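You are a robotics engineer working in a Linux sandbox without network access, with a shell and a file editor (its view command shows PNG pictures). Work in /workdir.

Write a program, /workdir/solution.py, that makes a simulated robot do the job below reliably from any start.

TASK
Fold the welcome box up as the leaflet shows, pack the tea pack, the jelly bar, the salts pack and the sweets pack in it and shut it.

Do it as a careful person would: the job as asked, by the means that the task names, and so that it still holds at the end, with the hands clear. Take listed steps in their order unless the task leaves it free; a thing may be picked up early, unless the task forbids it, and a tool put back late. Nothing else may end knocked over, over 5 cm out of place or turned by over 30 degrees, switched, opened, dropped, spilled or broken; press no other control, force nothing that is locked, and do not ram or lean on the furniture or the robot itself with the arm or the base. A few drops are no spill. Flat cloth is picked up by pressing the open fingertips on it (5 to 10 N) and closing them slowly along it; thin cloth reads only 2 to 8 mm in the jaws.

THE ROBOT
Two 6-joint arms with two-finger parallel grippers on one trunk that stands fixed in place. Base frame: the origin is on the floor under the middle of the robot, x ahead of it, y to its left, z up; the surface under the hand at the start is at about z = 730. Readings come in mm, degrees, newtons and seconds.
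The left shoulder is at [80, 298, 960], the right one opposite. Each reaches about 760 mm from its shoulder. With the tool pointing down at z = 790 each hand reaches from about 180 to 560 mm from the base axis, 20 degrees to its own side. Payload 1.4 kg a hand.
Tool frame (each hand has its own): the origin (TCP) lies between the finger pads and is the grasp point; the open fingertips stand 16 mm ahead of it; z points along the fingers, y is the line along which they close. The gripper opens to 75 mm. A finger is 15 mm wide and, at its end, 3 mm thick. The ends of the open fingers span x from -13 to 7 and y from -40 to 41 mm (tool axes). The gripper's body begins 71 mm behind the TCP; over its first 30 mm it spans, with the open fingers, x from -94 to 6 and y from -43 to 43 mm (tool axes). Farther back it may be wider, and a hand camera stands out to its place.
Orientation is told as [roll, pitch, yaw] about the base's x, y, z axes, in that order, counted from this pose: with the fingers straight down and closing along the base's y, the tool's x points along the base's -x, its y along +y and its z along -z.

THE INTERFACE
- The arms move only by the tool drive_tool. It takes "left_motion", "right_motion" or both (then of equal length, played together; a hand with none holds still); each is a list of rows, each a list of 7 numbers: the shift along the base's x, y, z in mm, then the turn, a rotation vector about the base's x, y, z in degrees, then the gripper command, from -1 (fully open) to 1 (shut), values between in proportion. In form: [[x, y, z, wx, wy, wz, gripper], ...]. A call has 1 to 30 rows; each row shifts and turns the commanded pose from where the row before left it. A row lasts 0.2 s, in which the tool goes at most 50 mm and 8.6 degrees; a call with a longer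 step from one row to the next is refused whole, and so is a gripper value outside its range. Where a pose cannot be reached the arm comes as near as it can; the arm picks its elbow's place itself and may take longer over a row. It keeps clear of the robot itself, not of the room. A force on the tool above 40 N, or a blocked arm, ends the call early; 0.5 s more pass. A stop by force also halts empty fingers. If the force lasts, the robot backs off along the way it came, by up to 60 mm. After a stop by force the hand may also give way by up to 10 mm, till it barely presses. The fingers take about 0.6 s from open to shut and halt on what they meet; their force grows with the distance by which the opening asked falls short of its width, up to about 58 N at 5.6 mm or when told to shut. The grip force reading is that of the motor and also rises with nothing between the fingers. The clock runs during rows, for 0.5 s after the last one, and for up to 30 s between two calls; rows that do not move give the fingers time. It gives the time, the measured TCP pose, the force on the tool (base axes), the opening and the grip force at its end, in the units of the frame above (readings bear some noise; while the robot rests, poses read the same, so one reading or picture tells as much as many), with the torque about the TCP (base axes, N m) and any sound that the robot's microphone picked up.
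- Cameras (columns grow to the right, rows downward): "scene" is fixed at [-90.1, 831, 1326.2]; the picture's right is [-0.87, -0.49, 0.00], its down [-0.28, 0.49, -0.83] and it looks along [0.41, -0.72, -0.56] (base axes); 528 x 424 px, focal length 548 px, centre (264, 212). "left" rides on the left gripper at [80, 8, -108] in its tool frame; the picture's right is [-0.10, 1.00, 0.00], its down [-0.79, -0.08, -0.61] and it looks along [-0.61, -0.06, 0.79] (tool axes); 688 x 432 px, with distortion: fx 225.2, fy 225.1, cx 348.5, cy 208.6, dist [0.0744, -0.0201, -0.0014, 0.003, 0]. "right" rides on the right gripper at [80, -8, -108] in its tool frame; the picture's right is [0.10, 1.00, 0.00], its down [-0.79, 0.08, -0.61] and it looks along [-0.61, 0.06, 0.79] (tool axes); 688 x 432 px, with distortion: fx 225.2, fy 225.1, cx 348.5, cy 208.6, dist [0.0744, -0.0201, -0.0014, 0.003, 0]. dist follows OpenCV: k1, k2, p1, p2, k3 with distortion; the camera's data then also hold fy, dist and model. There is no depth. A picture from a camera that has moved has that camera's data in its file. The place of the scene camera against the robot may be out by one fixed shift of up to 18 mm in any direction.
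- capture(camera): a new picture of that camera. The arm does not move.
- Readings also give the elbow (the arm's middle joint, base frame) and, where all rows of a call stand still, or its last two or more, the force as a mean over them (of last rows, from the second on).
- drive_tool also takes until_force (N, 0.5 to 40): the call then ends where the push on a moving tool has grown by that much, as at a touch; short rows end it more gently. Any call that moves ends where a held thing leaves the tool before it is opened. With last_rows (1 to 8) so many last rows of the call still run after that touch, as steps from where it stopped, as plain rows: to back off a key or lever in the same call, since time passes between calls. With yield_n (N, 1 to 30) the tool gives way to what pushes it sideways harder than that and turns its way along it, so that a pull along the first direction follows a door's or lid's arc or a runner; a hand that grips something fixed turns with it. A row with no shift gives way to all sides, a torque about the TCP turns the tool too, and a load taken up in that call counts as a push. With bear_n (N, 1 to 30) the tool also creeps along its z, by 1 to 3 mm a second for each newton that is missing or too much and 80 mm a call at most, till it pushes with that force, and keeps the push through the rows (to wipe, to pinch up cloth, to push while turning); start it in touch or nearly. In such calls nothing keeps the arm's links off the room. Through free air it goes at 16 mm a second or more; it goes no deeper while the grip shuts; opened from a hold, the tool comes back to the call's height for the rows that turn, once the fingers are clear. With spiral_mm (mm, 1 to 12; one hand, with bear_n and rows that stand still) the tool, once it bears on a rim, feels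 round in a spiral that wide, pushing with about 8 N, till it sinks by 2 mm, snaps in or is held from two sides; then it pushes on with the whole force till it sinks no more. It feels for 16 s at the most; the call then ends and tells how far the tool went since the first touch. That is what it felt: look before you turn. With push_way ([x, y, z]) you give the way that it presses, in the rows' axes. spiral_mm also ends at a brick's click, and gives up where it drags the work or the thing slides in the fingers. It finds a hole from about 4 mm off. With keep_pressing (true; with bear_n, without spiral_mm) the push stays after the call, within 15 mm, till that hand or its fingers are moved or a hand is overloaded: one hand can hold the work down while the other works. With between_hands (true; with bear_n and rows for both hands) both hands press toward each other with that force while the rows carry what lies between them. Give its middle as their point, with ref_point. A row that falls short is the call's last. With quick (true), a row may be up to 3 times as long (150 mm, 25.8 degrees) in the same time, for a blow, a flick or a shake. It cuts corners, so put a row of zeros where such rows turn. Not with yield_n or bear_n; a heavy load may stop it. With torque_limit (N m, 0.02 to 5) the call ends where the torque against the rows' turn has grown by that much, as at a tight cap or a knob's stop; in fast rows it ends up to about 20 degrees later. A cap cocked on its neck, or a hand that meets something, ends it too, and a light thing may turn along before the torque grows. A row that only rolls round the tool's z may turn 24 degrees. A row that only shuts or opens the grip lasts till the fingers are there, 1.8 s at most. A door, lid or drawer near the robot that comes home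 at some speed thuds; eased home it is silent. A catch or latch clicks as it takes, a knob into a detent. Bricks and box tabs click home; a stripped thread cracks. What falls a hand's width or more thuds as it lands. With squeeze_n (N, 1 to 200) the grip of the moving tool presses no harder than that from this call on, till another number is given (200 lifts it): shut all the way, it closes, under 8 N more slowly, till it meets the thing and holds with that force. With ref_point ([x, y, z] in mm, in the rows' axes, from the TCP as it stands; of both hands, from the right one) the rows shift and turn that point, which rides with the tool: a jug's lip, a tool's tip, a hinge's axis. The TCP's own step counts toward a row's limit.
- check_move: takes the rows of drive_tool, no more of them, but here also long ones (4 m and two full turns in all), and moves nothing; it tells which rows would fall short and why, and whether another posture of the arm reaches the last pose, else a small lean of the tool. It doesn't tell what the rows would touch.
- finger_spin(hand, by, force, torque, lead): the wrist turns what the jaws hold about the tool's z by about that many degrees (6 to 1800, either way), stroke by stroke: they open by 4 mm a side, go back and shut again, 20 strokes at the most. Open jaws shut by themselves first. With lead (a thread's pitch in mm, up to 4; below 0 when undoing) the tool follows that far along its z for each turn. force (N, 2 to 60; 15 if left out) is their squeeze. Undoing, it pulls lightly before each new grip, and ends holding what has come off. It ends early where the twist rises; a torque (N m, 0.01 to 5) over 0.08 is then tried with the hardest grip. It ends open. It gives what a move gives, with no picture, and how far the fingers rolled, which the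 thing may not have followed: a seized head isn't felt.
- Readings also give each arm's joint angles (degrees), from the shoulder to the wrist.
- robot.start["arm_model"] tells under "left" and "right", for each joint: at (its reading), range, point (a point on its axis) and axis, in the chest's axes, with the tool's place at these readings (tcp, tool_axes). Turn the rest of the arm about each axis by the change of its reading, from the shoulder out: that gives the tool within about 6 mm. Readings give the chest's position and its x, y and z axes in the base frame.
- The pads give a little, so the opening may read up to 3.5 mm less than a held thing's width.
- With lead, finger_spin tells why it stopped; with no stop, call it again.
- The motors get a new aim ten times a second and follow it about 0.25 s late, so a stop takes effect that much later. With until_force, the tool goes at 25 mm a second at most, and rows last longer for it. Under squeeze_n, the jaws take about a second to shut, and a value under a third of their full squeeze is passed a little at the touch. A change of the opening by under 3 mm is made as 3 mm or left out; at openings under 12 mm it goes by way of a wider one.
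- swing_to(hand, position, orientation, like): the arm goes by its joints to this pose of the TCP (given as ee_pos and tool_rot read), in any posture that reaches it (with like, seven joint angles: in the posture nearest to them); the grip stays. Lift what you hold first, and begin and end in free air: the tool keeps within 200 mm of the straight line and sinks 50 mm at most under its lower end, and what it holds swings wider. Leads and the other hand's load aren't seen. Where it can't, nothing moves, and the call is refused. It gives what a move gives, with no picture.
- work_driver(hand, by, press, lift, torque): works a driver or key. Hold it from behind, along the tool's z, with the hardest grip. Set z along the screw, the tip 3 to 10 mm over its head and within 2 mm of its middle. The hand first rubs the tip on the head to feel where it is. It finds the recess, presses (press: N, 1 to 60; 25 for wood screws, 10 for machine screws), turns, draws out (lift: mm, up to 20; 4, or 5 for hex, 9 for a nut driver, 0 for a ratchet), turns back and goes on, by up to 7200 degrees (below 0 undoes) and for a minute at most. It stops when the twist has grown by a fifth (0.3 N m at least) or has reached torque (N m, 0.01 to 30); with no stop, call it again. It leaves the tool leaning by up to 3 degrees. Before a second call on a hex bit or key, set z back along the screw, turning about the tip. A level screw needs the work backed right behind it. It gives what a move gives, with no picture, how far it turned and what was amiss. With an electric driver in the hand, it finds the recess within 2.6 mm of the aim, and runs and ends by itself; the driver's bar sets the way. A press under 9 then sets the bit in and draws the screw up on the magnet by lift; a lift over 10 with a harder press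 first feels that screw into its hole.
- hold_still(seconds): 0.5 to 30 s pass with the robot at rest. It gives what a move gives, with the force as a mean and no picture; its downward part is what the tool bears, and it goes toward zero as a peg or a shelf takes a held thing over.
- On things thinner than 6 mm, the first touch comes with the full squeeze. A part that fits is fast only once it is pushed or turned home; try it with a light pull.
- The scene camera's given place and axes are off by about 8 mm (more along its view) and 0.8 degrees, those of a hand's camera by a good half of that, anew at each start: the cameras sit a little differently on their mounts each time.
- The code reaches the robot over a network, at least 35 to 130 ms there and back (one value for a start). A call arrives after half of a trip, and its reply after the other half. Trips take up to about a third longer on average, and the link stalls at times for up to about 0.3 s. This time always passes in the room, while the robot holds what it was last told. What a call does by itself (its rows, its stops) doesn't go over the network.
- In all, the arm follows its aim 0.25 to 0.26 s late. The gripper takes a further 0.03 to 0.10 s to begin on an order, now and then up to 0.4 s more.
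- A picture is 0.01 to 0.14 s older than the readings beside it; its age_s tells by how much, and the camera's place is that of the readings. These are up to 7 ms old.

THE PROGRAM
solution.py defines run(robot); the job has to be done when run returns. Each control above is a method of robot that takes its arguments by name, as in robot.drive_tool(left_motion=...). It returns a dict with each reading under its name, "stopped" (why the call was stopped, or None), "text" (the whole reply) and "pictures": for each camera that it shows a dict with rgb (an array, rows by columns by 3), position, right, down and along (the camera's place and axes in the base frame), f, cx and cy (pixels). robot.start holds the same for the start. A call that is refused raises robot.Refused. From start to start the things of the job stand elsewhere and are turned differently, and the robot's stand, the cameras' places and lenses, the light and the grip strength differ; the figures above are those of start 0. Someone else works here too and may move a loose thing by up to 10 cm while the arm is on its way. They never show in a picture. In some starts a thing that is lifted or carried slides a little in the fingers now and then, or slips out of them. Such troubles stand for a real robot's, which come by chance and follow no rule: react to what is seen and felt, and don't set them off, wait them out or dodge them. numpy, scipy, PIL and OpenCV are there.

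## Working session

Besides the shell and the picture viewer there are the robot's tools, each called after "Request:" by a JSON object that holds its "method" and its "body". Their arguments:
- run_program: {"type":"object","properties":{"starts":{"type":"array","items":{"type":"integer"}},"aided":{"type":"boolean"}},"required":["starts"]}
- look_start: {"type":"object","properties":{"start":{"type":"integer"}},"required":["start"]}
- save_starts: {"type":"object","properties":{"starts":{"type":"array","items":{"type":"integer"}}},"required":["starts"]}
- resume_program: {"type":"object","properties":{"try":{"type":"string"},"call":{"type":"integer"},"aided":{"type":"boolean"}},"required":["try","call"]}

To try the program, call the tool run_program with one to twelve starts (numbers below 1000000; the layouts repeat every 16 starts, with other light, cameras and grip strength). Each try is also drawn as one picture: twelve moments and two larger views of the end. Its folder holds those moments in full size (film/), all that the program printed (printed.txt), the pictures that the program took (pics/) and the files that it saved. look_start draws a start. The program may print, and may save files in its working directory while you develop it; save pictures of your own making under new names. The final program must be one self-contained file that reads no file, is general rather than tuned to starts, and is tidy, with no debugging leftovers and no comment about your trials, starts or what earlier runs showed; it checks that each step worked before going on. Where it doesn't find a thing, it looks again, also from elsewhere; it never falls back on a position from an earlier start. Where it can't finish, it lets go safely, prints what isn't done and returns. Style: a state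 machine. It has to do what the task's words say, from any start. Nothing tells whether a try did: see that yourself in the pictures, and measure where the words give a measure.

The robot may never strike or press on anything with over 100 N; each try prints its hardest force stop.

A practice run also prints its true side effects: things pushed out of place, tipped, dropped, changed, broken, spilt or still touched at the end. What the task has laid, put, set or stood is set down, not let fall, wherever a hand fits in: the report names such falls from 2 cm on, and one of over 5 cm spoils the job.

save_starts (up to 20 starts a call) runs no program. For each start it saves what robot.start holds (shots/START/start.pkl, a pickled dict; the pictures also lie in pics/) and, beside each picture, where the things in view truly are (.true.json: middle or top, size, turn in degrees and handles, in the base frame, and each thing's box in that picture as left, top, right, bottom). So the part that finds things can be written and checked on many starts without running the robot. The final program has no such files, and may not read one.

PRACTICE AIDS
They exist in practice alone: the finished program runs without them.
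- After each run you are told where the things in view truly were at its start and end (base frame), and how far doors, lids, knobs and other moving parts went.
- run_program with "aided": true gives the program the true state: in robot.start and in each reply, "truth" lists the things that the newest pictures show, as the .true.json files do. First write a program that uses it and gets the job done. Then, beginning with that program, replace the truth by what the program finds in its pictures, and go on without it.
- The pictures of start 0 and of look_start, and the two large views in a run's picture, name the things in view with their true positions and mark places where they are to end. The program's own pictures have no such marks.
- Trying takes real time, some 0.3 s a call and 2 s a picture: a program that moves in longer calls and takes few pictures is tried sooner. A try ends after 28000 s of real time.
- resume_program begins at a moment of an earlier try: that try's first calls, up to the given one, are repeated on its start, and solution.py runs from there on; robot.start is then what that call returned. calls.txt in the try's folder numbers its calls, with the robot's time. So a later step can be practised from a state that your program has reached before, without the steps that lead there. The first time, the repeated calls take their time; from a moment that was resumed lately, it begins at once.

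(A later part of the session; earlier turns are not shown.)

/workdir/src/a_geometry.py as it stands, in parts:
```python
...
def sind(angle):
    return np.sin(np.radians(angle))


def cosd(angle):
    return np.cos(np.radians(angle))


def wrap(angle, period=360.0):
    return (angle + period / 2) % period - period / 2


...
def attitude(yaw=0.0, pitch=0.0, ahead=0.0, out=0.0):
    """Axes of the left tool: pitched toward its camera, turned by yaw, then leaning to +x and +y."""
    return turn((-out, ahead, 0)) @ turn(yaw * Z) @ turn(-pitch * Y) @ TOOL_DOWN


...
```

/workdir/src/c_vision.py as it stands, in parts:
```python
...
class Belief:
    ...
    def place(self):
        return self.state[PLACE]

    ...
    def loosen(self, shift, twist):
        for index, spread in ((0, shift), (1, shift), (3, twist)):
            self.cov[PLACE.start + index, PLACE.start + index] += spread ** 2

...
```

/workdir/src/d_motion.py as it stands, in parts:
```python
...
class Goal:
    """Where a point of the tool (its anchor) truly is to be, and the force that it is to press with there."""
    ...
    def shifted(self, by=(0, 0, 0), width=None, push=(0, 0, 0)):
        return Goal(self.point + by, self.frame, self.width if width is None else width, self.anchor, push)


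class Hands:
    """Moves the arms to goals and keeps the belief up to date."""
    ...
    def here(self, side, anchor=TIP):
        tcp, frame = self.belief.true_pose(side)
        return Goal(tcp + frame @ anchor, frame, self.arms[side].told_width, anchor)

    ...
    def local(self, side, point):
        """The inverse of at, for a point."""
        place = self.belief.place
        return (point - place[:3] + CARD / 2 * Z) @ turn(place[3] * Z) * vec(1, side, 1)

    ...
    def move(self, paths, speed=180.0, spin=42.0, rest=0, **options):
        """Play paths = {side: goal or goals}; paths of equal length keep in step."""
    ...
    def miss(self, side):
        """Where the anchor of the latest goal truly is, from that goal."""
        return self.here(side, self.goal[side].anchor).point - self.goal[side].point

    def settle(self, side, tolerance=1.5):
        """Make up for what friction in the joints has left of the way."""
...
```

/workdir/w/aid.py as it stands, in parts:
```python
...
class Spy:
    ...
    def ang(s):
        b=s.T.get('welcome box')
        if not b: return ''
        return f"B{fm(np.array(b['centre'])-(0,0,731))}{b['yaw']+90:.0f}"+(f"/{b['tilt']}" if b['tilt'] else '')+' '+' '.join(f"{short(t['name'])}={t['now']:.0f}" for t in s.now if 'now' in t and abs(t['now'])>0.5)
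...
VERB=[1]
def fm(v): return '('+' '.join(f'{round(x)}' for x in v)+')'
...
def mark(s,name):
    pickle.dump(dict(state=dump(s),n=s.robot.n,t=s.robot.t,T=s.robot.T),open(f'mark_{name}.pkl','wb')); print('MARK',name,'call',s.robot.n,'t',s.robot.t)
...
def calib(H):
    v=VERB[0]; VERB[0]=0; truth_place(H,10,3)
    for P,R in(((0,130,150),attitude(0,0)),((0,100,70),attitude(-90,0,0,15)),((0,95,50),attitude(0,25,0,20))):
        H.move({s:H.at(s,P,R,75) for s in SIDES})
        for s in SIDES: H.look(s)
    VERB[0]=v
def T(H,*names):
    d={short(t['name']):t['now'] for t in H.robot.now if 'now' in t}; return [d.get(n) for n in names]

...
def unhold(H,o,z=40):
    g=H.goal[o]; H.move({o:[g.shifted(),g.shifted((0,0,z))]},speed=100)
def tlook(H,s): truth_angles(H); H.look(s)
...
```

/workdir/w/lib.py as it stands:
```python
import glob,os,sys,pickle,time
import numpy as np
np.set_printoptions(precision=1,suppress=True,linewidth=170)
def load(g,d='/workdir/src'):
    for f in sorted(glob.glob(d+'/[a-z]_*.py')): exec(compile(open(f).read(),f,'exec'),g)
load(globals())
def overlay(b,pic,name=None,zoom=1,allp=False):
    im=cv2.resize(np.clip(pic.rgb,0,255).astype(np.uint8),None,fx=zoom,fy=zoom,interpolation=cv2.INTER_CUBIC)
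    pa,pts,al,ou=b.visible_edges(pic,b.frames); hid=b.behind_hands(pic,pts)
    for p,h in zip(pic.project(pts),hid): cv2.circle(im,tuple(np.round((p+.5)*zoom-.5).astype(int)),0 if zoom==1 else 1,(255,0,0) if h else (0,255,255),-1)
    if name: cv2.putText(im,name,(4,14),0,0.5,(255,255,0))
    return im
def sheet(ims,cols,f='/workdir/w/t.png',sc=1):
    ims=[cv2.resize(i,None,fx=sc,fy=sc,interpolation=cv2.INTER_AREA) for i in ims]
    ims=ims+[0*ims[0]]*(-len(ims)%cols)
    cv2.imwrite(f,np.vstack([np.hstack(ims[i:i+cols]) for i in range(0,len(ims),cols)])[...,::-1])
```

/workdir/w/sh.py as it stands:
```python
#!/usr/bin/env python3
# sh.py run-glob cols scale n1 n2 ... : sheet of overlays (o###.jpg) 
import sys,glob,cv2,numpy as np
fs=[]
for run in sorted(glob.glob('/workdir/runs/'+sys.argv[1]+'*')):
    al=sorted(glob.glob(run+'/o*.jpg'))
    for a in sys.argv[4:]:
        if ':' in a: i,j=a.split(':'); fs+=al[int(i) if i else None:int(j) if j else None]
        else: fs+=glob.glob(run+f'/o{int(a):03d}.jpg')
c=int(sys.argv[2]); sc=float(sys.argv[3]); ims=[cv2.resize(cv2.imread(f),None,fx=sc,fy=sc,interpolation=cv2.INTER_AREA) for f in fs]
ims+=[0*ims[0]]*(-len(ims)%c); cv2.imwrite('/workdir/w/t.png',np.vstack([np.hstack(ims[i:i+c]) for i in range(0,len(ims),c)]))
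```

View /workdir/start0/pics/000_scene.png

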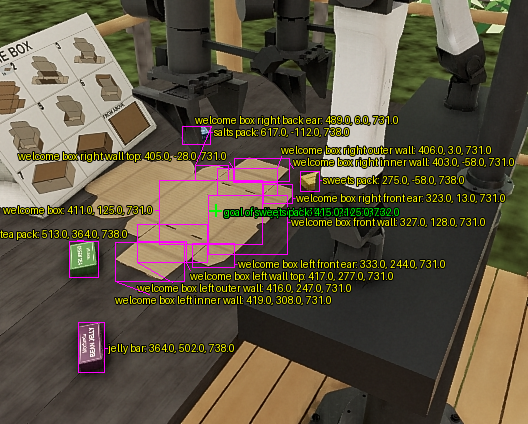

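View /workdir/w/leaf.png

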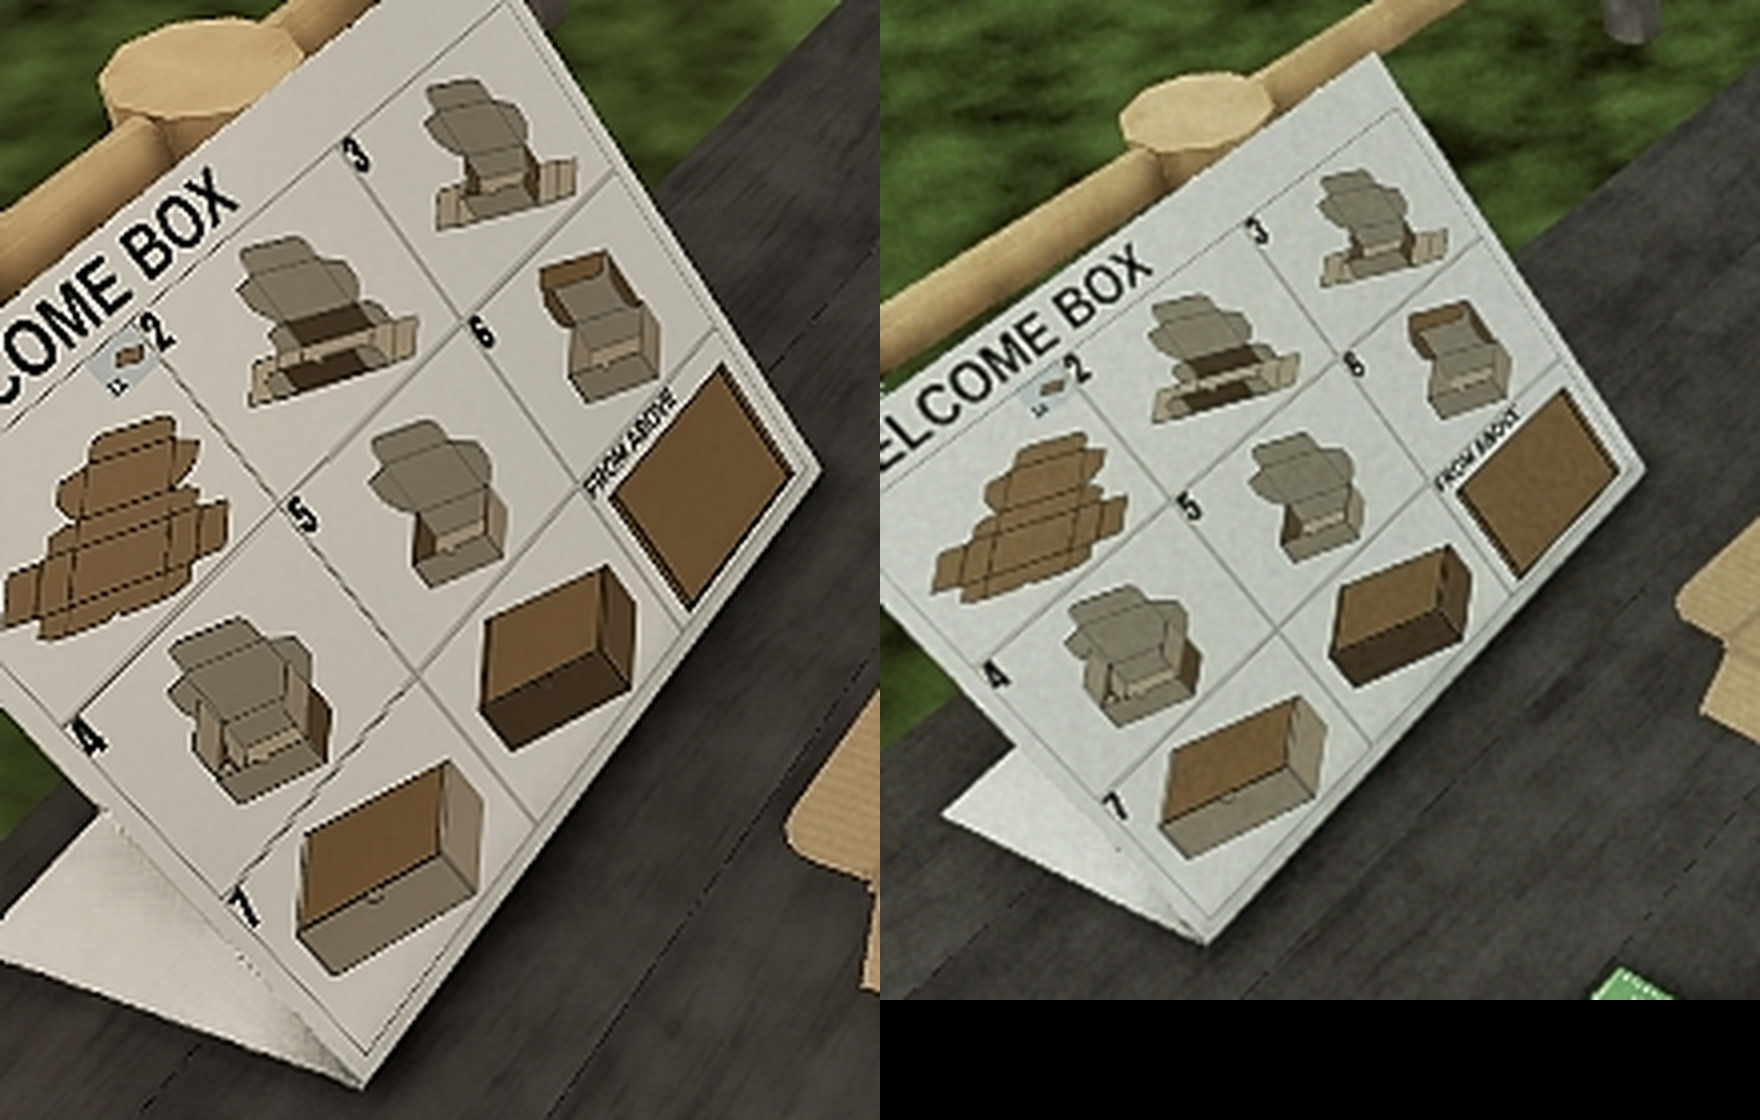

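```bash
cd /workdir; cat runs/022_start13/out.txt runs/022_start29/out.txt; cat w/summ.py; python w/summ.py; ls runs/022_start13 | head -50
```

```text
  off 105
RIW C4 e(2 -1 2) F(-1 -4 1) roll[0.7][0.7] z-1.6 | 5 z7.1 C3.4 a[3.1, 3.9, 3.7] | 7 z17.8 C2.8 a[5.2, 7.3, 6.9] | 12 z29.0 C2.4 a[5.2, 13.4, 13.1] -> B(361 -5 0)-1 
RLW C4 e(-3 2 11) F(0 -4 6) roll[0.0][-0.2] z-2.8 | 9 z-3.1 C2.9 a[-0.1] | 22 z4.4 C-0.2 a[-0.1] | 30 z16.2 C-0.5 a[-0.1] -> B(361 -5 0)0 
  off 91
FW C5 e(1 -1 2) F(-6 1 3) roll[1.6][1.2] z0.0 | 4 z5.8 C4.1 a[6.3] | 7 z12.6 C2.8 a[13.5] | 10 z21.0 C3.8 a[22.4] -> B(363 -4 0)-1 FW=4
  off 102
RIW C3 e(1 -2 2) F(-2 -3 1) roll[0.7][0.7] z-1.5 | 5 z9.1 C2.3 a[4.4, 3.3, 3.0] | 7 z19.7 C1.8 a[7.1, 6.1, 5.7] | 11 z28.9 C1.3 a[8.8, 9.4, 8.9] -> B(361 -5 0)-1 
RLW C3 e(-1 7 11) F(-1 -4 5) roll[0.0][-0.3] z-3.8 | 7 z-3.1 C1.9 a[-0.2] | 15 z1.3 C0.1 a[-0.1] | 24 z13.3 C-0.6 a[-0.1] -> B(361 -5 0)-1 
  off 88
FW C4 e(1 1 1) F(-3 0 3) roll[-0.0][0.2] z0.6 | 16 z11.4 C-0.2 a[1.3] | 25 z21.3 C-0.0 a[1.3] | 28 z30.2 C1.0 a[1.3] -> B(361 -5 0)-1 FW=1
import json,pickle,glob
for s in range(16):
    T={}
    for c in ['scene','left','right']:
        for t in json.load(open(f'shots/{s}/pics/000_{c}.true.json'))['things']: T[t['name']]=t
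    d=pickle.load(open(f'shots/{s}/start.pkl','rb'))
    print('==',s, d['left_ee_pos'],d['right_ee_pos'],d['chest position'],d['pictures']['scene']['position'],d['pictures']['scene']['rgb'].shape,d['pictures']['left']['rgb'].shape)
    for n,t in T.items():
        if 'size' in t: print('  ',n,t.get('centre',t.get('top')),t['size'],t['yaw'])
    print('   ',[n.replace('welcome box ','') for n in T if 'size' not in T[n]])
== 0 [281.0, 278.3, 985.6] [272.0, -11.7, 940.6] [0.0, -0.1, 959.9] [ -90.1  831.  1326.2] (424, 528, 3) (432, 688, 3)
   welcome box [411.0, 125.0, 731.0] [186.0, 112.0, 2.0] -92.0
   tea pack [513.0, 364.0, 738.0] [68.0, 42.0, 17.0] 137.0
   welcome box inside [415.0, 125.0, 732.0] [147.0, 86.0] -92.0
   jelly bar [364.0, 502.0, 738.0] [72.0, 30.0, 17.0] -44.0
   salts pack [617.0, -112.0, 738.0] [62.0, 40.0, 17.0] -129.0
   sweets pack [275.0, -58.0, 738.0] [56.0, 36.0, 17.0] 57.0
    ['right front ear', 'right wall top', 'right outer wall', 'right inner wall', 'front wall', 'left front ear', 'left wall top', 'left outer wall', 'left inner wall', 'right back ear']
== 1 [285.2, 170.4, 981.3] [262.9, -73.9, 979.9] [0.2, -0.2, 959.9] [ 350.3 -548.9 1459.2] (424, 528, 3) (432, 688, 3)
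   welcome box [313.0, 71.0, 731.0] [186.0, 112.0, 2.0] -112.0
   tea pack [283.0, 348.0, 738.0] [68.0, 42.0, 17.0] 120.0
   welcome box inside [317.0, 70.0, 732.0] [147.0, 86.0] -112.0
   jelly bar [399.0, 442.0, 738.0] [72.0, 30.0, 17.0] -157.0
   salts pack [315.0, -234.0, 738.0] [62.0, 40.0, 17.0] -178.0
   sweets pack [516.0, -223.0, 738.0] [56.0, 36.0, 17.0] 165.0
    ['right wall top', 'right inner wall', 'right outer wall', 'left front ear', 'right back ear', 'left outer wall', 'front wall', 'right front ear', 'left wall top', 'left inner wall']
== 2 [308.0, 245.5, 1016.6] [388.3, -421.3, 941.3] [-0.1, 0.1, 959.9] [ 136.3 -435.3 1655.4] (424, 528, 3) (432, 688, 3)
   welcome box [398.0, 131.0, 731.0] [186.0, 112.0, 2.0] -99.0
   tea pack [239.0, 445.0, 738.0] [68.0, 42.0, 17.0] 133.0
   welcome box inside [402.0, 131.0, 732.0] [147.0, 86.0] -99.0
   jelly bar [400.0, 489.0, 738.0] [72.0, 30.0, 17.0] 78.0
   salts pack [558.0, -172.0, 738.0] [62.0, 40.0, 17.0] 18.0
   sweets pack [467.0, -122.0, 738.0] [56.0, 36.0, 17.0] -171.0
    ['left front ear', 'front wall', 'left outer wall', 'left wall top', 'left inner wall', 'left back ear', 'back wall', 'right front ear', 'right outer wall', 'right wall top']
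== 3 [327.0, 302.8, 1010.4] [270.8, -30.4, 983.0] [-0.0, 0.0, 960.1] [  -14.  -1295.4  1730.9] (424, 528, 3) (432, 688, 3)
   welcome box [357.0, 155.0, 731.0] [186.0, 112.0, 2.0] -121.0
   tea pack [338.0, 512.0, 738.0] [68.0, 42.0, 17.0] 96.0
   welcome box inside [360.0, 153.0, 732.0] [147.0, 86.0] -121.0
   jelly bar [486.0, 358.0, 740.0] [72.0, 30.0, 17.0] -106.0
   salts pack [529.0, -125.0, 738.0] [62.0, 40.0, 17.0] -167.0
   sweets pack [302.0, -233.0, 738.0] [56.0, 36.0, 17.0] 163.0
    ['right inner wall', 'right wall top', 'right outer wall', 'right back ear', 'left front ear', 'right front ear', 'left outer wall', 'left wall top', 'front wall', 'left inner wall']
== 4 [318.8, 99.1, 940.5] [303.2, -137.8, 996.4] [-0.3, 0.0, 959.9] [  93.7  571.6 1526.2] (424, 528, 3) (432, 688, 3)
   welcome box [350.0, -69.0, 731.0] [186.0, 112.0, 2.0] -94.0
   tea pack [452.0, 247.0, 738.0] [68.0, 42.0, 17.0] 178.0
   welcome box inside [354.0, -69.0, 732.0] [147.0, 86.0] -94.0
   jelly bar [391.0, 353.0, 738.0] [72.0, 30.0, 17.0] 121.0
   salts pack [450.0, -242.0, 740.0] [62.0, 40.0, 17.0] 82.0
   sweets pack [369.0, -354.0, 738.0] [56.0, 36.0, 17.0] -112.0
    ['left wall top', 'left inner wall', 'left outer wall', 'left front ear', 'left back ear', 'front wall', 'right front ear', 'right outer wall', 'right wall top', 'right inner wall']
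== 5 [318.7, 276.0, 978.7] [268.2, -48.7, 941.6] [-0.0, 0.2, 960.0] [ 133.1  721.4 1457.6] (424, 528, 3) (432, 688, 3)
   welcome box [357.0, 130.0, 731.0] [186.0, 112.0, 2.0] -112.0
   tea pack [432.0, 424.0, 738.0] [68.0, 42.0, 17.0] 29.0
   welcome box inside [361.0, 128.0, 732.0] [147.0, 86.0] -112.0
   jelly bar [218.0, 331.0, 738.0] [72.0, 30.0, 17.0] -163.0
   salts pack [207.0, -199.0, 738.0] [62.0, 40.0, 17.0] 61.0
   sweets pack [580.0, -103.0, 738.0] [56.0, 36.0, 17.0] 108.0
    ['right inner wall', 'right wall top', 'right outer wall', 'right front ear', 'right back ear', 'left front ear', 'left outer wall', 'left wall top', 'left inner wall', 'front wall']
== 6 [286.1, 270.5, 941.2] [272.8, -13.4, 940.2] [0.0, 0.0, 960.1] [  93.8  824.1 1320.4] (424, 528, 3) (432, 688, 3)
   welcome box [378.0, 159.0, 731.0] [186.0, 112.0, 2.0] -92.0
   tea pack [400.0, 441.0, 738.0] [68.0, 42.0, 17.0] -56.0
   welcome box inside [382.0, 159.0, 732.0] [147.0, 86.0] -92.0
   jelly bar [593.0, 319.0, 738.0] [72.0, 30.0, 17.0] -72.0
   salts pack [278.0, -123.0, 738.0] [62.0, 40.0, 17.0] 2.0
   sweets pack [462.0, -115.0, 738.0] [56.0, 36.0, 17.0] -167.0
    ['left front ear', 'right front ear', 'right inner wall', 'right wall top', 'left outer wall', 'right outer wall', 'left wall top', 'front wall', 'left inner wall', 'left back ear']
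== 7 [355.1, 172.7, 942.0] [318.6, -92.3, 941.6] [0.2, -0.1, 960.0] [ 134.9 1088.8 1494.8] (424, 528, 3) (432, 688, 3)
   welcome box [502.0, 32.0, 731.0] [186.0, 112.0, 2.0] 141.0
   tea pack [462.0, 402.0, 738.0] [68.0, 42.0, 17.0] 25.0
   welcome box inside [500.0, 29.0, 732.0] [147.0, 86.0] 141.0
   jelly bar [400.0, 323.0, 738.0] [72.0, 30.0, 17.0] -5.0
   salts pack [472.0, -335.0, 738.0] [62.0, 40.0, 17.0] 140.0
   sweets pack [268.0, -239.0, 738.0] [56.0, 36.0, 17.0] 69.0
    ['right inner wall', 'right lid wing', 'right wall top', 'tuck flap', 'lid', 'right outer wall', 'right front ear', 'right back ear', 'back wall', 'left lid wing']
== 8 [344.5, 193.0, 974.5] [327.0, -63.3, 940.7] [-0.0, -0.2, 960.2] [ 402.1  648.1 1559.4] (424, 528, 3) (432, 688, 3)
   welcome box [455.0, 49.0, 731.0] [186.0, 112.0, 2.0] -90.0
   tea pack [584.0, 331.0, 738.0] [68.0, 42.0, 17.0] -26.0
   welcome box inside [459.0, 49.0, 732.0] [147.0, 86.0] -90.0
   jelly bar [452.0, 388.0, 738.0] [72.0, 30.0, 17.0] 179.0
   salts pack [392.0, -210.0, 738.0] [62.0, 40.0, 17.0] -132.0
   sweets pack [604.0, -169.0, 738.0] [56.0, 36.0, 17.0] -18.0
    ['right front ear', 'front wall', 'right outer wall', 'right wall top', 'left front ear', 'right inner wall', 'left wall top', 'left outer wall', 'left inner wall', 'right back ear']
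== 9 [347.3, 499.3, 944.9] [246.4, -482.4, 1004.3] [0.0, 0.1, 960.1] [ 298.2  591.6 1655.1] (424, 528, 3) (432, 688, 3)
   welcome box [414.0, -52.0, 731.0] [186.0, 112.0, 2.0] -158.0
   tea pack [493.0, 212.0, 738.0] [68.0, 42.0, 17.0] -30.0
   welcome box inside [416.0, -56.0, 732.0] [147.0, 86.0] -158.0
   jelly bar [542.0, 336.0, 738.0] [72.0, 30.0, 17.0] -168.0
   salts pack [564.0, -346.0, 738.0] [62.0, 40.0, 17.0] -145.0
   sweets pack [313.0, -341.0, 738.0] [56.0, 36.0, 17.0] -123.0
    ['right lid wing', 'right back ear', 'tuck flap', 'right inner wall', 'lid']
== 10 [316.2, 234.4, 1002.9] [268.7, -48.9, 983.2] [-0.0, 0.0, 960.0] [ 338.3 -663.2 1439.9] (424, 528, 3) (432, 688, 3)
   welcome box [368.0, 86.0, 731.0] [186.0, 112.0, 2.0] -69.0
   tea pack [548.0, 254.0, 740.0] [68.0, 42.0, 17.0] 82.0
   welcome box inside [372.0, 87.0, 732.0] [147.0, 86.0] -69.0
   jelly bar [429.0, 415.0, 738.0] [72.0, 30.0, 17.0] -15.0
   salts pack [515.0, -172.0, 738.0] [62.0, 40.0, 17.0] -79.0
   sweets pack [362.0, -226.0, 738.0] [56.0, 36.0, 17.0] 6.0
    ['right front ear', 'left wall top', 'left inner wall', 'left outer wall', 'front wall', 'left back ear', 'left front ear', 'right outer wall', 'right wall top', 'right inner wall']
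== 11 [304.6, 136.9, 1016.0] [319.1, -94.4, 941.3] [0.0, 0.1, 960.1] [  89.3  -43.9 1771.7] (424, 528, 3) (432, 688, 3)
   welcome box [307.0, 12.0, 731.0] [186.0, 112.0, 2.0] -52.0
   tea pack [408.0, 315.0, 738.0] [68.0, 42.0, 17.0] 85.0
   welcome box inside [310.0, 15.0, 732.0] [147.0, 86.0] -52.0
   jelly bar [214.0, 287.0, 738.0] [72.0, 30.0, 17.0] 91.0
   salts pack [598.0, -240.0, 738.0] [62.0, 40.0, 17.0] -79.0
   sweets pack [209.0, -246.0, 738.0] [56.0, 36.0, 17.0] -14.0
    ['right front ear', 'right outer wall', 'right wall top', 'front wall', 'right inner wall', 'right back ear', 'back wall', 'left back ear', 'left front ear', 'left outer wall']
== 12 [328.9, 219.0, 965.1] [376.5, -453.9, 939.1] [0.1, 0.2, 960.0] [ 195.4 -558.1 1592.2] (424, 528, 3) (432, 688, 3)
   welcome box [392.0, 101.0, 731.0] [186.0, 112.0, 2.0] -127.0
   tea pack [502.0, 504.0, 738.0] [68.0, 42.0, 17.0] 171.0
   welcome box inside [395.0, 99.0, 732.0] [147.0, 86.0] -127.0
   jelly bar [500.0, 404.0, 738.0] [72.0, 30.0, 17.0] -170.0
   salts pack [632.0, -216.0, 738.0] [62.0, 40.0, 17.0] 1.0
   sweets pack [429.0, -171.0, 738.0] [56.0, 36.0, 17.0] 3.0
    ['left front ear', 'front wall', 'left outer wall', 'left wall top', 'left inner wall', 'right front ear', 'left back ear', 'back wall', 'right outer wall', 'right wall top']
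== 13 [314.5, 109.2, 982.4] [362.4, -155.5, 941.6] [-0.0, -0.1, 959.8] [ 277.9  608.  1449.7] (424, 528, 3) (432, 688, 3)
   welcome box [361.0, -5.0, 731.0] [186.0, 112.0, 2.0] -91.0
   tea pack [442.0, 287.0, 738.0] [68.0, 42.0, 17.0] -10.0
   welcome box inside [365.0, -6.0, 732.0] [147.0, 86.0] -91.0
   jelly bar [342.0, 247.0, 738.0] [72.0, 30.0, 17.0] -78.0
   salts pack [350.0, -344.0, 738.0] [62.0, 40.0, 17.0] 119.0
   sweets pack [513.0, -325.0, 738.0] [56.0, 36.0, 17.0] 50.0
    ['right wall top', 'right outer wall', 'right inner wall', 'right back ear', 'right front ear', 'left front ear', 'left outer wall', 'left wall top', 'left inner wall', 'back wall']
== 14 [264.2, 462.9, 981.5] [370.8, -137.3, 940.6] [0.1, -0.0, 960.2] [ 192.8  253.  1774.8] (424, 528, 3) (432, 688, 3)
   welcome box [319.0, 37.0, 731.0] [186.0, 112.0, 2.0] -73.0
   tea pack [449.0, 267.0, 738.0] [68.0, 42.0, 17.0] -142.0
   welcome box inside [323.0, 38.0, 732.0] [147.0, 86.0] -73.0
   jelly bar [510.0, 150.0, 740.0] [72.0, 30.0, 17.0] 49.0
   salts pack [436.0, -255.0, 738.0] [62.0, 40.0, 17.0] -5.0
   sweets pack [268.0, -297.0, 738.0] [56.0, 36.0, 17.0] -119.0
    ['right inner wall', 'right wall top', 'right outer wall', 'right front ear', 'right back ear', 'right lid wing', 'front wall', 'back wall', 'lid', 'left inner wall']
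== 15 [215.8, 511.0, 989.0] [324.1, -75.4, 941.0] [0.1, -0.1, 959.9] [-176.4 -278.1 1859.3] (424, 528, 3) (432, 688, 3)
   welcome box [327.0, 84.0, 731.0] [186.0, 112.0, 2.0] -125.0
   tea pack [600.0, 433.0, 738.0] [68.0, 42.0, 17.0] 2.0
   welcome box inside [331.0, 81.0, 732.0] [147.0, 86.0] -125.0
   jelly bar [504.0, 325.0, 738.0] [72.0, 30.0, 17.0] -139.0
   salts pack [520.0, -114.0, 740.0] [62.0, 40.0, 17.0] 156.0
   sweets pack [305.0, -142.0, 738.0] [56.0, 36.0, 17.0] -80.0
    ['right back ear', 'right outer wall', 'right wall top', 'right lid wing', 'right inner wall', 'back wall', 'lid', 'right front ear', 'front wall', 'tuck flap']
calls.txt
film
film.png
o002.jpg
o003.jpg
o005.jpg
o006.jpg
o008.jpg
o009.jpg
o012.jpg
o016.jpg
o024.jpg
o026.jpg
o034.jpg
o038.jpg
o042.jpg
o050.jpg
out.txt
p002.pkl
p003.pkl
p005.pkl
p006.pkl
p008.pkl
p009.pkl
p012.pkl
p016.pkl
p024.pkl
p026.pkl
p034.pkl
p038.pkl
p042.pkl
p050.pkl
pics
printed.txt
solution.py
```

```bash
cd /workdir; cat > w/steps.py <<'EOF'
from aid import *
REST=attitude(0,15,0,10)
def pos(H,s): return H.local(s,H.here(s,H.goal[s].anchor).point)
def holder(H,o,p,R,F=20,f=(0,0),look=True):
    H.move({o:H.at(o,(*p,80),R,0)})
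    if look: tlook(H,o)
    H.move({o:[H.at(o,(*p,15),R,0),H.at(o,(*p,0),R,0),H.at(o,(*p,1.6),R,0,push=(*f,-F))]},speed=110)
def pry(H,s,name,p,front,C,L,zs,lam2=14,w=60):
    p=vec(*p,0); d=X if front else -Y; fg=-1 if front else 1
    def att(y,pt,lam): return attitude(-90-y,pt,-lam,0) if front else attitude(y,pt,0,lam)
    R=att(-8,-3,5); A=lambda q,f=(0,0,0): H.at(s,q,R,w,fg,push=f)
    H.move({s:A(p-d*10+25*Z)}); tlook(H,s); o=f'pry {name} C{C}'
    H.move({s:[A(p-d*10+Z),A(p-d*10+Z,-2*Z),A(p-2*d+Z,-2*Z),A(p-2*d+Z,(C+.5)*d-2*Z)]},speed=60); z0=pos(H,s)[2]; o+=f' e{fm(pos(H,s)-p)}'
    gs=[]
    for y,pt,lam in((-8,12,5),(-8,25,5),(3,25,lam2)): R=att(y,pt,lam); gs.append(A(p,(C+.5)*d-1.5*Z))
    H.move({s:gs},speed=80); o+=f' roll{T(H,name)}'
    for z in zs:
        H.move({s:[A(p+z*Z+d*z*z/2/L,C*d)]},speed=60)
        o+=f' | {(pos(H,s)-p)@d:.0f} z{pos(H,s)[2]-z0:.1f} a{T(H,*([name] if name[1:]!="IW" else [name[0]+x for x in("OW","WT","IW")]))}'
    H.move({s:[A(p+z*Z+d*z*z/2/L),A(p-d*14+z*Z)]},speed=150); print(o,'->',H.robot.ang())
def press(H,s,direction,tol=1.0,n=4):
    """carry on until the anchor has got to its goal along direction"""
    goal=H.goal[s]; d=H.at(s,Z,np.eye(3),0,push=direction).push; extra=0
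    for _ in range(n):
        m=-H.miss(s)@d
        if m<tol: break
        extra+=m; H.move({s:goal.shifted(extra*d,push=goal.push)},speed=60); H.goal[s]=goal
    return extra
def shift_pack(H,s,name,to):
    t=H.robot.T[name]; y=wrap(t['yaw']+s*30,180)-s*30; R=attitude(y); c=vec(*t['centre'][:2],t['centre'][2]-8.5); A=vec(0,0,16); to=vec(*to,730)
    H.move({s:[Goal(c+90*Z,R,70,A),Goal(c+30*Z,R,70,A)]}); H.settle(s)
    H.move({s:[Goal(c+3*Z,R,70,A),Goal(c+3*Z,R,t['size'][1]-4,A)]},rest=2); print(name,H.arms[s].width)
    w=t['size'][1]-4
    H.move({s:[Goal(c+25*Z,R,w,A),Goal(to+25*Z,R,w,A),Goal(to+3*Z,R,w,A),Goal(to+3*Z,R,60,A),Goal(to+90*Z,R,60,A)]})
def drag(H,x,y,yaw,F=4,spot=(-10,110)):
    R=attitude(0,5,0,8); b=H.belief
    H.move({s:[H.at(s,(*spot,80),R,0),H.at(s,(*spot,0),R,0),H.at(s,(*spot,1),R,0,push=-F*Z)] for s in SIDES})
    p0=b.place.copy(); d=vec(x,y,p0[2],yaw)-p0; paths={s:[] for s in SIDES}
    for k in (.33,.66,1):
        b.place[:]=p0+k*d
        for s in SIDES: paths[s].append(H.at(s,(*spot,1),R,0,push=-F*Z))
    H.move(paths,speed=80,rest=1)
    e=np.mean([H.miss(s) for s in SIDES],axis=0); b.place[:2]+=e[:2]; b.loosen(6,3)
    H.move({s:[H.at(s,(*spot,1),R,0),H.at(s,(*spot,110),R,60)] for s in SIDES})
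    for s in SIDES: tlook(H,s)
def back_lift(H,s):
    R=attitude(0,15,0,55); A=lambda q,f=(0,0,0): H.at(s,q,R,60,1,push=f)
    H.move({s:[A((175,148,25)),A((175,148,0)),A((175,148,0),-Z)]})
    H.move({s:A((175,115,0),-Z-Y)},speed=60)
    H.move({s:A((175,88,4),-2*Y)},speed=60)
    H.move({s:A((175,68,12),-2*Y+Z)},speed=60)
    H.move({s:[A((56+119*cosd(a),68,119*sind(a)),1.2*Z-Y) for a in(20,40)]},speed=80)
    H.move({s:[A((165,75,45)),A((175,160,45))]})
def back_sweep(H,s,a0,a1,r=119):
    def A(a,y=68,f=0): 
        t=vec(-sind(a),0,cosd(a)); return H.at(s,vec(56+r*cosd(a),y,r*sind(a)),attitude(0,np.interp(a,[10,70],[15,0]),0,55),0,push=f*t)
    H.move({s:[A(a0,160),A(a0)]})
    H.move({s:[A(a,f=.6) for a in np.linspace(a0,a1,int((a1-a0)/15)+2)[1:]]},speed=120)
    e=press(H,s,vec(-sind(a1),0,cosd(a1))); pk=T(H,'BW','LID')
    H.move({s:[A(a1-35),A(a1-35,170)]}); print('back sweep',a1,'extra',round(e),'peak',pk,'rest',T(H,'BW','LID'))
EOF
cat > solution.py <<'EOF'
import sys; sys.path.insert(0,'/workdir/w')
from steps import *
@main
def run(robot,st):
    H=Hands(robot); k=(st-13)//16
    calib(H); VERB[0]=0
    H.move({s:H.at(s,(0,150,120),attitude(0,0),60) for s in SIDES})
    shift_pack(H,LEFT,'tea pack',(450,380)); shift_pack(H,LEFT,'jelly bar',(330,380))
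    VERB[0]=1
    drag(H,312,0,0); mark(H,'flat'); VERB[0]=0
    s,o=RIGHT,LEFT
    H.move({s:H.at(s,(120,190,80),attitude(0,10),60)}); holder(H,o,(150,50),attitude(0,20,0,15),15)
    pry(H,s,'RLW',(175,132.8),0,(4,5)[k],48,(10,20,32)); tlook(H,s)
    unhold(H,o); VERB[0]=1; holder(H,o,(-28,40),attitude(-90,25,-8,10),18)
    back_lift(H,s); tlook(H,s)
    back_sweep(H,s,10,100); tlook(H,s)
    back_sweep(H,s,70,112); tlook(H,s)
    unhold(H,o); tlook(H,o); mark(H,'back')
EOF
```

```text
(no output)
```

Request:
{"method": "run_program", "body": {"starts": [13,29], "aided": true}}

```text
start 13: the program ran to its end; ended at 84 s after 57 calls; force stops 0; side effects: none; picture: runs/023_start13/film.png
truly, at the start (base frame, mm): welcome box middle [361.0, -5.0, 731.0], turned -91.0 degrees; tea pack middle [442.0, 287.0, 738.0], turned -10.0 degrees; welcome box inside top [365.0, -6.0, 732.0], turned -91.0 degrees; jelly bar middle [342.0, 247.0, 738.0], turned -78.0 degrees; salts pack middle [350.0, -344.0, 738.0], turned 119.0 degrees; sweets pack middle [513.0, -325.0, 738.0], turned 50.0 degrees; welcome box right wall top middle [358.0, -158.0, 731.0], turned to 0.0 degrees (shut 90.0, open 0.0); welcome box right outer wall middle [359.0, -127.0, 731.0], turned to -0.0 degrees (shut 90.0, open 0.0); welcome box right inner wall middle [358.0, -189.0, 731.0], turned to 0.0 degrees (shut 90.0, open 0.0); welcome box right back ear middle [442.0, -122.0, 731.0], turned to 0.0 degrees (shut 90.0, open 0.0); welcome box right front ear middle [276.0, -120.0, 731.0], turned to -0.0 degrees (shut 90.0, open 0.0); welcome box left front ear middle [280.0, 111.0, 731.0], turned to -0.0 degrees (shut 90.0, open 0.0); welcome box left outer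 wall middle [363.0, 116.0, 731.0], turned to -0.0 degrees (shut 90.0, open 0.0); welcome box left wall top middle [363.0, 147.0, 731.0], turned to 0.0 degrees (shut 90.0, open 0.0); welcome box left inner wall middle [364.0, 178.0, 731.0], turned to 0.0 degrees (shut 90.0, open 0.0); welcome box back wall middle [445.0, -7.0, 731.0], turned to -0.0 degrees (shut 90.0, open 0.0)
truly, at the end (base frame, mm): welcome box middle [329.0, -1.0, 731.0], turned -89.0 degrees; tea pack middle [453.0, 377.0, 738.0], turned -11.0 degrees; welcome box inside top [333.0, 0.0, 732.0], turned -89.0 degrees; jelly bar middle [342.0, 379.0, 738.0], turned -78.0 degrees; salts pack middle [350.0, -344.0, 738.0], turned 119.0 degrees; sweets pack middle [513.0, -325.0, 738.0], turned 50.0 degrees; welcome box front wall middle [245.0, -2.0, 731.0], turned to 0.0 degrees (shut 90.0, open 0.0); welcome box left outer wall middle [327.0, 121.0, 731.0], turned to 0.0 degrees (shut 90.0, open 0.0); welcome box left front ear middle [244.0, 114.0, 731.0], turned to 0.0 degrees (shut 90.0, open 0.0); welcome box left wall top middle [327.0, 152.0, 731.0], turned to 0.2 degrees (shut 90.0, open 0.0); welcome box back wall middle [414.0, 1.0, 731.0], turned to 0.1 degrees (shut 90.0, open 0.0); welcome box right back ear middle [414.0, -115.0, 731.0], turned to 0.3 degrees (shut 90.0, open 0.0); welcome box left back ear middle [410.0, 116.0, 731.0], turned to 0.2 degrees (shut 90.0, open 0.0); welcome box left inner wall middle [326.0, 183.0, 731.0], turned to -0.0 degrees (shut 90.0, open 0.0); welcome box right inner wall middle [332.0, -184.0, 731.0], turned to -0.0 degrees (shut 90.0, open 0.0); welcome box right wall top middle [331.0, -153.0, 731.0], turned to 0.1 degrees (shut 90.0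, open 0.0)
truly, parts that move: welcome box right wall top turns from 90 (shut) to 0 (open) degrees: 0 at the start, 0 to 0.1 on the way, 0.1 at the end; welcome box right outer wall turns from 90 (shut) to 0 (open) degrees: -0 at the start, -0 to 0.1 on the way, 0.1 at the end; welcome box right inner wall turns from 90 (shut) to 0 (open) degrees: 0 at the start, 0 to 0 on the way, -0 at the end; welcome box right back ear turns from 90 (shut) to 0 (open) degrees: 0 at the start, 0 to 0.3 on the way, 0.3 at the end; welcome box right front ear turns from 90 (shut) to 0 (open) degrees: -0 at the start, -0 to 0.2 on the way, 0.2 at the end; welcome box left front ear turns from 90 (shut) to 0 (open) degrees: -0 at the start, -0 to -0 on the way, 0 at the end; welcome box left outer wall turns from 90 (shut) to 0 (open) degrees: -0 at the start, -0 to -0 on the way, 0 at the end; welcome box left wall top turns from 90 (shut) to 0 (open) degrees: 0 at the start, 0 to 0.2 on the way, 0.2 at the end

start 29: the program ran to its end; ended at 86 s after 61 calls; force stops 1, the hardest at 40 N; side effects: none; picture: runs/023_start29/film.png
truly, at the start (base frame, mm): welcome box middle [361.0, -5.0, 731.0], turned -91.0 degrees; tea pack middle [442.0, 287.0, 738.0], turned -10.0 degrees; welcome box inside top [365.0, -6.0, 732.0], turned -91.0 degrees; jelly bar middle [342.0, 247.0, 738.0], turned -78.0 degrees; salts pack middle [350.0, -344.0, 738.0], turned 119.0 degrees; sweets pack middle [513.0, -325.0, 738.0], turned 50.0 degrees; welcome box left inner wall middle [364.0, 178.0, 731.0], turned to 0.0 degrees (shut 90.0, open 0.0); welcome box left wall top middle [363.0, 147.0, 731.0], turned to 0.0 degrees (shut 90.0, open 0.0); welcome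 box left outer wall middle [363.0, 116.0, 731.0], turned to -0.0 degrees (shut 90.0, open 0.0); welcome box left front ear middle [280.0, 111.0, 731.0], turned to -0.0 degrees (shut 90.0, open 0.0); welcome box left back ear middle [446.0, 109.0, 731.0], turned to 0.0 degrees (shut 90.0, open 0.0); welcome box left lid wing middle [532.0, 98.0, 731.0], turned to 0.0 degrees (shut 90.0, open 0.0); welcome box front wall middle [277.0, -4.0, 731.0], turned to 0.0 degrees (shut 90.0, open 0.0); welcome box back wall middle [445.0, -7.0, 731.0], turned to -0.0 degrees (shut 90.0, open 0.0); welcome box right front ear middle [276.0, -120.0, 731.0], turned to -0.0 degrees (shut 90.0, open 0.0); welcome box right wall top middle [358.0, -158.0, 731.0], turned to 0.0 degrees (shut 90.0, open 0.0)
truly, at the end (base frame, mm): welcome box middle [329.0, -3.0, 731.0], turned -91.0 degrees; tea pack middle [451.0, 377.0, 738.0], turned -11.0 degrees; welcome box inside top [333.0, -3.0, 732.0], turned -91.0 degrees; jelly bar middle [342.0, 377.0, 738.0], turned -78.0 degrees; salts pack middle [350.0, -344.0, 738.0], turned 119.0 degrees; sweets pack middle [513.0, -325.0, 738.0], turned 50.0 degrees; welcome box left front ear middle [247.0, 114.0, 731.0], turned to 0.0 degrees (shut 90.0, open 0.0); welcome box left outer wall middle [330.0, 119.0, 731.0], turned to 0.0 degrees (shut 90.0, open 0.0); welcome box front wall middle [245.0, -2.0, 731.0], turned to 0.1 degrees (shut 90.0, open 0.0); welcome box left wall top middle [331.0, 150.0, 731.0], turned to 0.1 degrees (shut 90.0, open 0.0); welcome box right back ear middle [410.0, -119.0, 731.0], turned to 0.0 degrees (shut 90.0, open 0.0); welcome box left inner wall middle [331.0, 180.0, 731.0], turned to -0.0 degrees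 (shut 90.0, open 0.0); welcome box left back ear middle [413.0, 112.0, 731.0], turned to 0.1 degrees (shut 90.0, open 0.0); welcome box right inner wall middle [327.0, -186.0, 731.0], turned to -0.0 degrees (shut 90.0, open 0.0); welcome box right wall top middle [327.0, -156.0, 731.0], turned to 0.2 degrees (shut 90.0, open 0.0); welcome box back wall middle [413.0, -4.0, 731.0], turned to -0.0 degrees (shut 90.0, open 0.0)
truly, parts that move: welcome box left inner wall turns from 90 (shut) to 0 (open) degrees: 0 at the start, 0 to 0 on the way, -0 at the end; welcome box left wall top turns from 90 (shut) to 0 (open) degrees: 0 at the start, 0 to 0.1 on the way, 0.1 at the end; welcome box left outer wall turns from 90 (shut) to 0 (open) degrees: -0 at the start, -0 to -0 on the way, 0 at the end; welcome box left front ear turns from 90 (shut) to 0 (open) degrees: -0 at the start, -0 to -0 on the way, 0 at the end; welcome box left back ear turns from 90 (shut) to 0 (open) degrees: 0 at the start, 0 to 0.1 on the way, 0.1 at the end; welcome box left lid wing turns from 90 (shut) to 0 (open) degrees: 0 at the start, 0 to 0.8 on the way, 0.8 at the end; welcome box front wall turns from 90 (shut) to 0 (open) degrees: 0 at the start, 0 to 0.1 on the way, 0.1 at the end; welcome box back wall turns from 90 (shut) to 0 (open) degrees: -0 at the start, -0.1 to -0 on the way, -0 at the end
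```

```bash
cd /workdir; cat runs/023_start13/out.txt; grep -v '^[0-9]' runs/023_start29/out.txt
```

```text
tea pack 40.8
jelly bar 29.3
19 l(-9 109 1) e(1 -1 0) F(0 0 4) | r(-11 110 1) e(-1 0 0) F(0 1 4) B(361 -5 0)-1 
20 l(1 107 2) e(11 -3 1) F(2 0 5) | r(2 109 1) e(12 1 0) F(2 -1 4) B(328 -2 0)-1 
21 l(-12 110 108) e(-2 0 -2) F(1 -1 0) w59.8 | r(-12 111 109) e(-2 -1 -1) F(0 0 0) w60.0 B(327 -3 0)-1 
22  look l 215/343 d (0 -1 0) P (325 -3 732 0)  | B(327 -3 0)-1 
23  look r 211/345 d (-1 0 0) P (324 -3 732 0)  | B(327 -3 0)-1 
MARK flat call 23 t 34.3
pry RLW C4 e(2 -2 2) roll[0.3] | 3 z4.4 a[6.5] | 23 z18.0 a[0.0] | 36 z32.2 a[0.0] -> B(327 -3 0)-1 LLW=1
38 l(-28 40 78) e(0 0 -2) F(-1 1 0) B(327 -3 0)-1 
39  look l 183/235 d (-1 3 -2) P (324 -1 732 0)  | B(327 -3 0)-1 
40 l(-34 42 0) e(-6 2 -2) F(0 0 16) B(327 -3 0)-1 
41 r(172 148 0) e(-3 0 0) F(-1 0 2) w60.0 B(327 -3 0)-1 
42 r(179 125 1) e(4 -10 1) F(-1 -4 2) w60.0 B(328 -1 0)0 
43 r(172 81 9) e(-3 7 5) F(1 0 0) w60.0 B(329 0 0)1 
44 r(171 60 17) e(-4 8 5) F(0 0 -1) w60.0 B(329 0 0)1 
45 r(149 63 84) e(2 5 7) F(1 0 -1) w60.0 B(329 0 0)1 
46 r(174 161 45) e(-1 -1 0) F(-1 0 0) w60.0 B(329 0 0)1 
47  look r 118/128 d (0 -7 -3) P (326 -1 731 1)  | B(329 0 0)1 
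48 r(174 67 25) e(1 1 5) F(-2 -1 0) B(329 0 0)1 
49 r(33 68 117) e(-3 0 0) F(2 -1 0) B(329 0 0)1 
50 r(105 170 109) e(-1 0 1) F(-1 0 0) B(329 0 0)1 
back sweep 100 extra 0 peak [0.1, None] rest [0.1, None]
51  look r 176/240 d (-4 -4 2) P (326 -2 731 1)  | B(329 0 0)1 
52 r(97 69 112) e(0 -1 0) F(2 0 0) B(329 0 0)1 
53 r(7 69 109) e(-4 -1 -1) F(1 0 -1) B(329 0 0)1 
54 r(82 171 116) e(-1 -1 0) F(0 0 0) B(329 0 0)1 
back sweep 112 extra 0 peak [0.1, None] rest [0.1, None]
55  look r 172/232 d (-1 -1 1) P (326 -3 731 1)  | B(329 0 0)1 
56 l(-32 43 40) e(-3 1 -3) F(0 0 -1) B(329 -1 0)1 
57  look l 171/207 d (-1 -3 -2) P (326 -4 731 1)  | B(329 -1 0)1 
MARK back call 57 t 83.7
tea pack 40.9
jelly bar 29.4
MARK flat call 23 t 34.2
pry RLW C5 e(4 -8 13) roll[1.0] | 6 z-5.6 a[1.3] | 8 z4.4 a[12.7] | 13 z17.2 a[29.7] -> B(328 -2 0)-1 RLW=9 LLW=1
 !!  stopped in row 4 (right hand): the force on the tool passed its limit at 40 N (the readings are from after the stop); the commanded pose is now the measured one  off [98, 22]
back sweep 100 extra 0 peak [-0.0, None] rest [-0.0, None]
back sweep 112 extra 0 peak [-0.0, None] rest [-0.0, None]
MARK back call 61 t 85.8
```

```bash
cd /workdir; sed -n 9,22p runs/023_start29/out.txt; grep -n -E '^(3[0-9]|4[0-9])\b' runs/023_start29/calls.txt | cut -c1-220; python w/sh.py 023_start29 2 0.8 37 39 51 27; ls runs/023_start29/o*
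```

```text
pry RLW C5 e(4 -8 13) roll[1.0] | 6 z-5.6 a[1.3] | 8 z4.4 a[12.7] | 13 z17.2 a[29.7] -> B(328 -2 0)-1 RLW=9 LLW=1
38 l(-27 41 80) e(1 1 0) F(0 0 -1) B(328 -2 0)-1 RLW=9
39  look l 177/244 d (-2 4 -2) P (322 -3 733 0) RLW~9 | B(328 -2 0)-1 RLW=9
40 l(-35 43 -1) e(-7 3 -2) F(-1 0 17) B(328 -2 0)-1 RLW=9
41 r(176 147 3) e(1 1 3) F(-1 -1 2) w60.1 B(328 -2 0)-1 RLW=9
 !!  stopped in row 4 (right hand): the force on the tool passed its limit at 40 N (the readings are from after the stop); the commanded pose is now the measured one  off [98, 22]
46 r(175 134 37) e(0 0 0) F(0 0 0) w60.3 B(329 -3 0)-1 RLW=9
47 r(173 81 9) e(-2 7 5) F(-1 0 -1) w60.3 B(329 -3 0)-1 RLW=9
48 r(173 60 17) e(-2 8 5) F(0 0 0) w60.3 B(329 -3 0)-1 RLW=9
49 r(150 63 82) e(2 5 5) F(1 0 0) w60.3 B(329 -3 0)-1 RLW=9
50 r(175 161 45) e(0 -1 0) F(0 1 1) w60.3 B(329 -3 0)-1 RLW=9
51  look r 117/120 d (1 -4 -1) P (323 -4 732 0) RLW~9 | B(329 -3 0)-1 RLW=9
52 r(174 67 25) e(1 1 4) F(0 0 0) B(329 -3 0)-1 RLW=9
53 r(32 68 116) e(-4 0 -1) F(0 -1 0) B(329 -3 0)-1 
30:30 44.1 s drive_tool
31:31 45.9 s drive_tool
32:32 46.9 s drive_tool
33:33 47.7 s drive_tool
34:34 48.7 s drive_tool
35:35 50.0 s drive_tool
36:36 50.1 s capture
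37:37 52.4 s drive_tool
38:38 55.2 s drive_tool
39:39 55.3 s capture
40:40 57.9 s drive_tool
41:41 60.1 s drive_tool
42:42 61.6 s drive_tool
43:43 62.6 s drive_tool
44:44 63.5 s swing_to
45:45 64.5 s drive_tool
46:46 65.3 s swing_to
47:47 67.1 s drive_tool
48:48 68.3 s drive_tool
49:49 69.9 s drive_tool
runs/023_start29/o002.jpg
runs/023_start29/o003.jpg
runs/023_start29/o005.jpg
runs/023_start29/o006.jpg
runs/023_start29/o008.jpg
runs/023_start29/o009.jpg
runs/023_start29/o022.jpg
runs/023_start29/o023.jpg
runs/023_start29/o026.jpg
runs/023_start29/o029.jpg
runs/023_start29/o036.jpg
runs/023_start29/o039.jpg
runs/023_start29/o051.jpg
runs/023_start29/o055.jpg
runs/023_start29/o059.jpg
runs/023_start29/o061.jpg
runs/023_start29/out.txt
```

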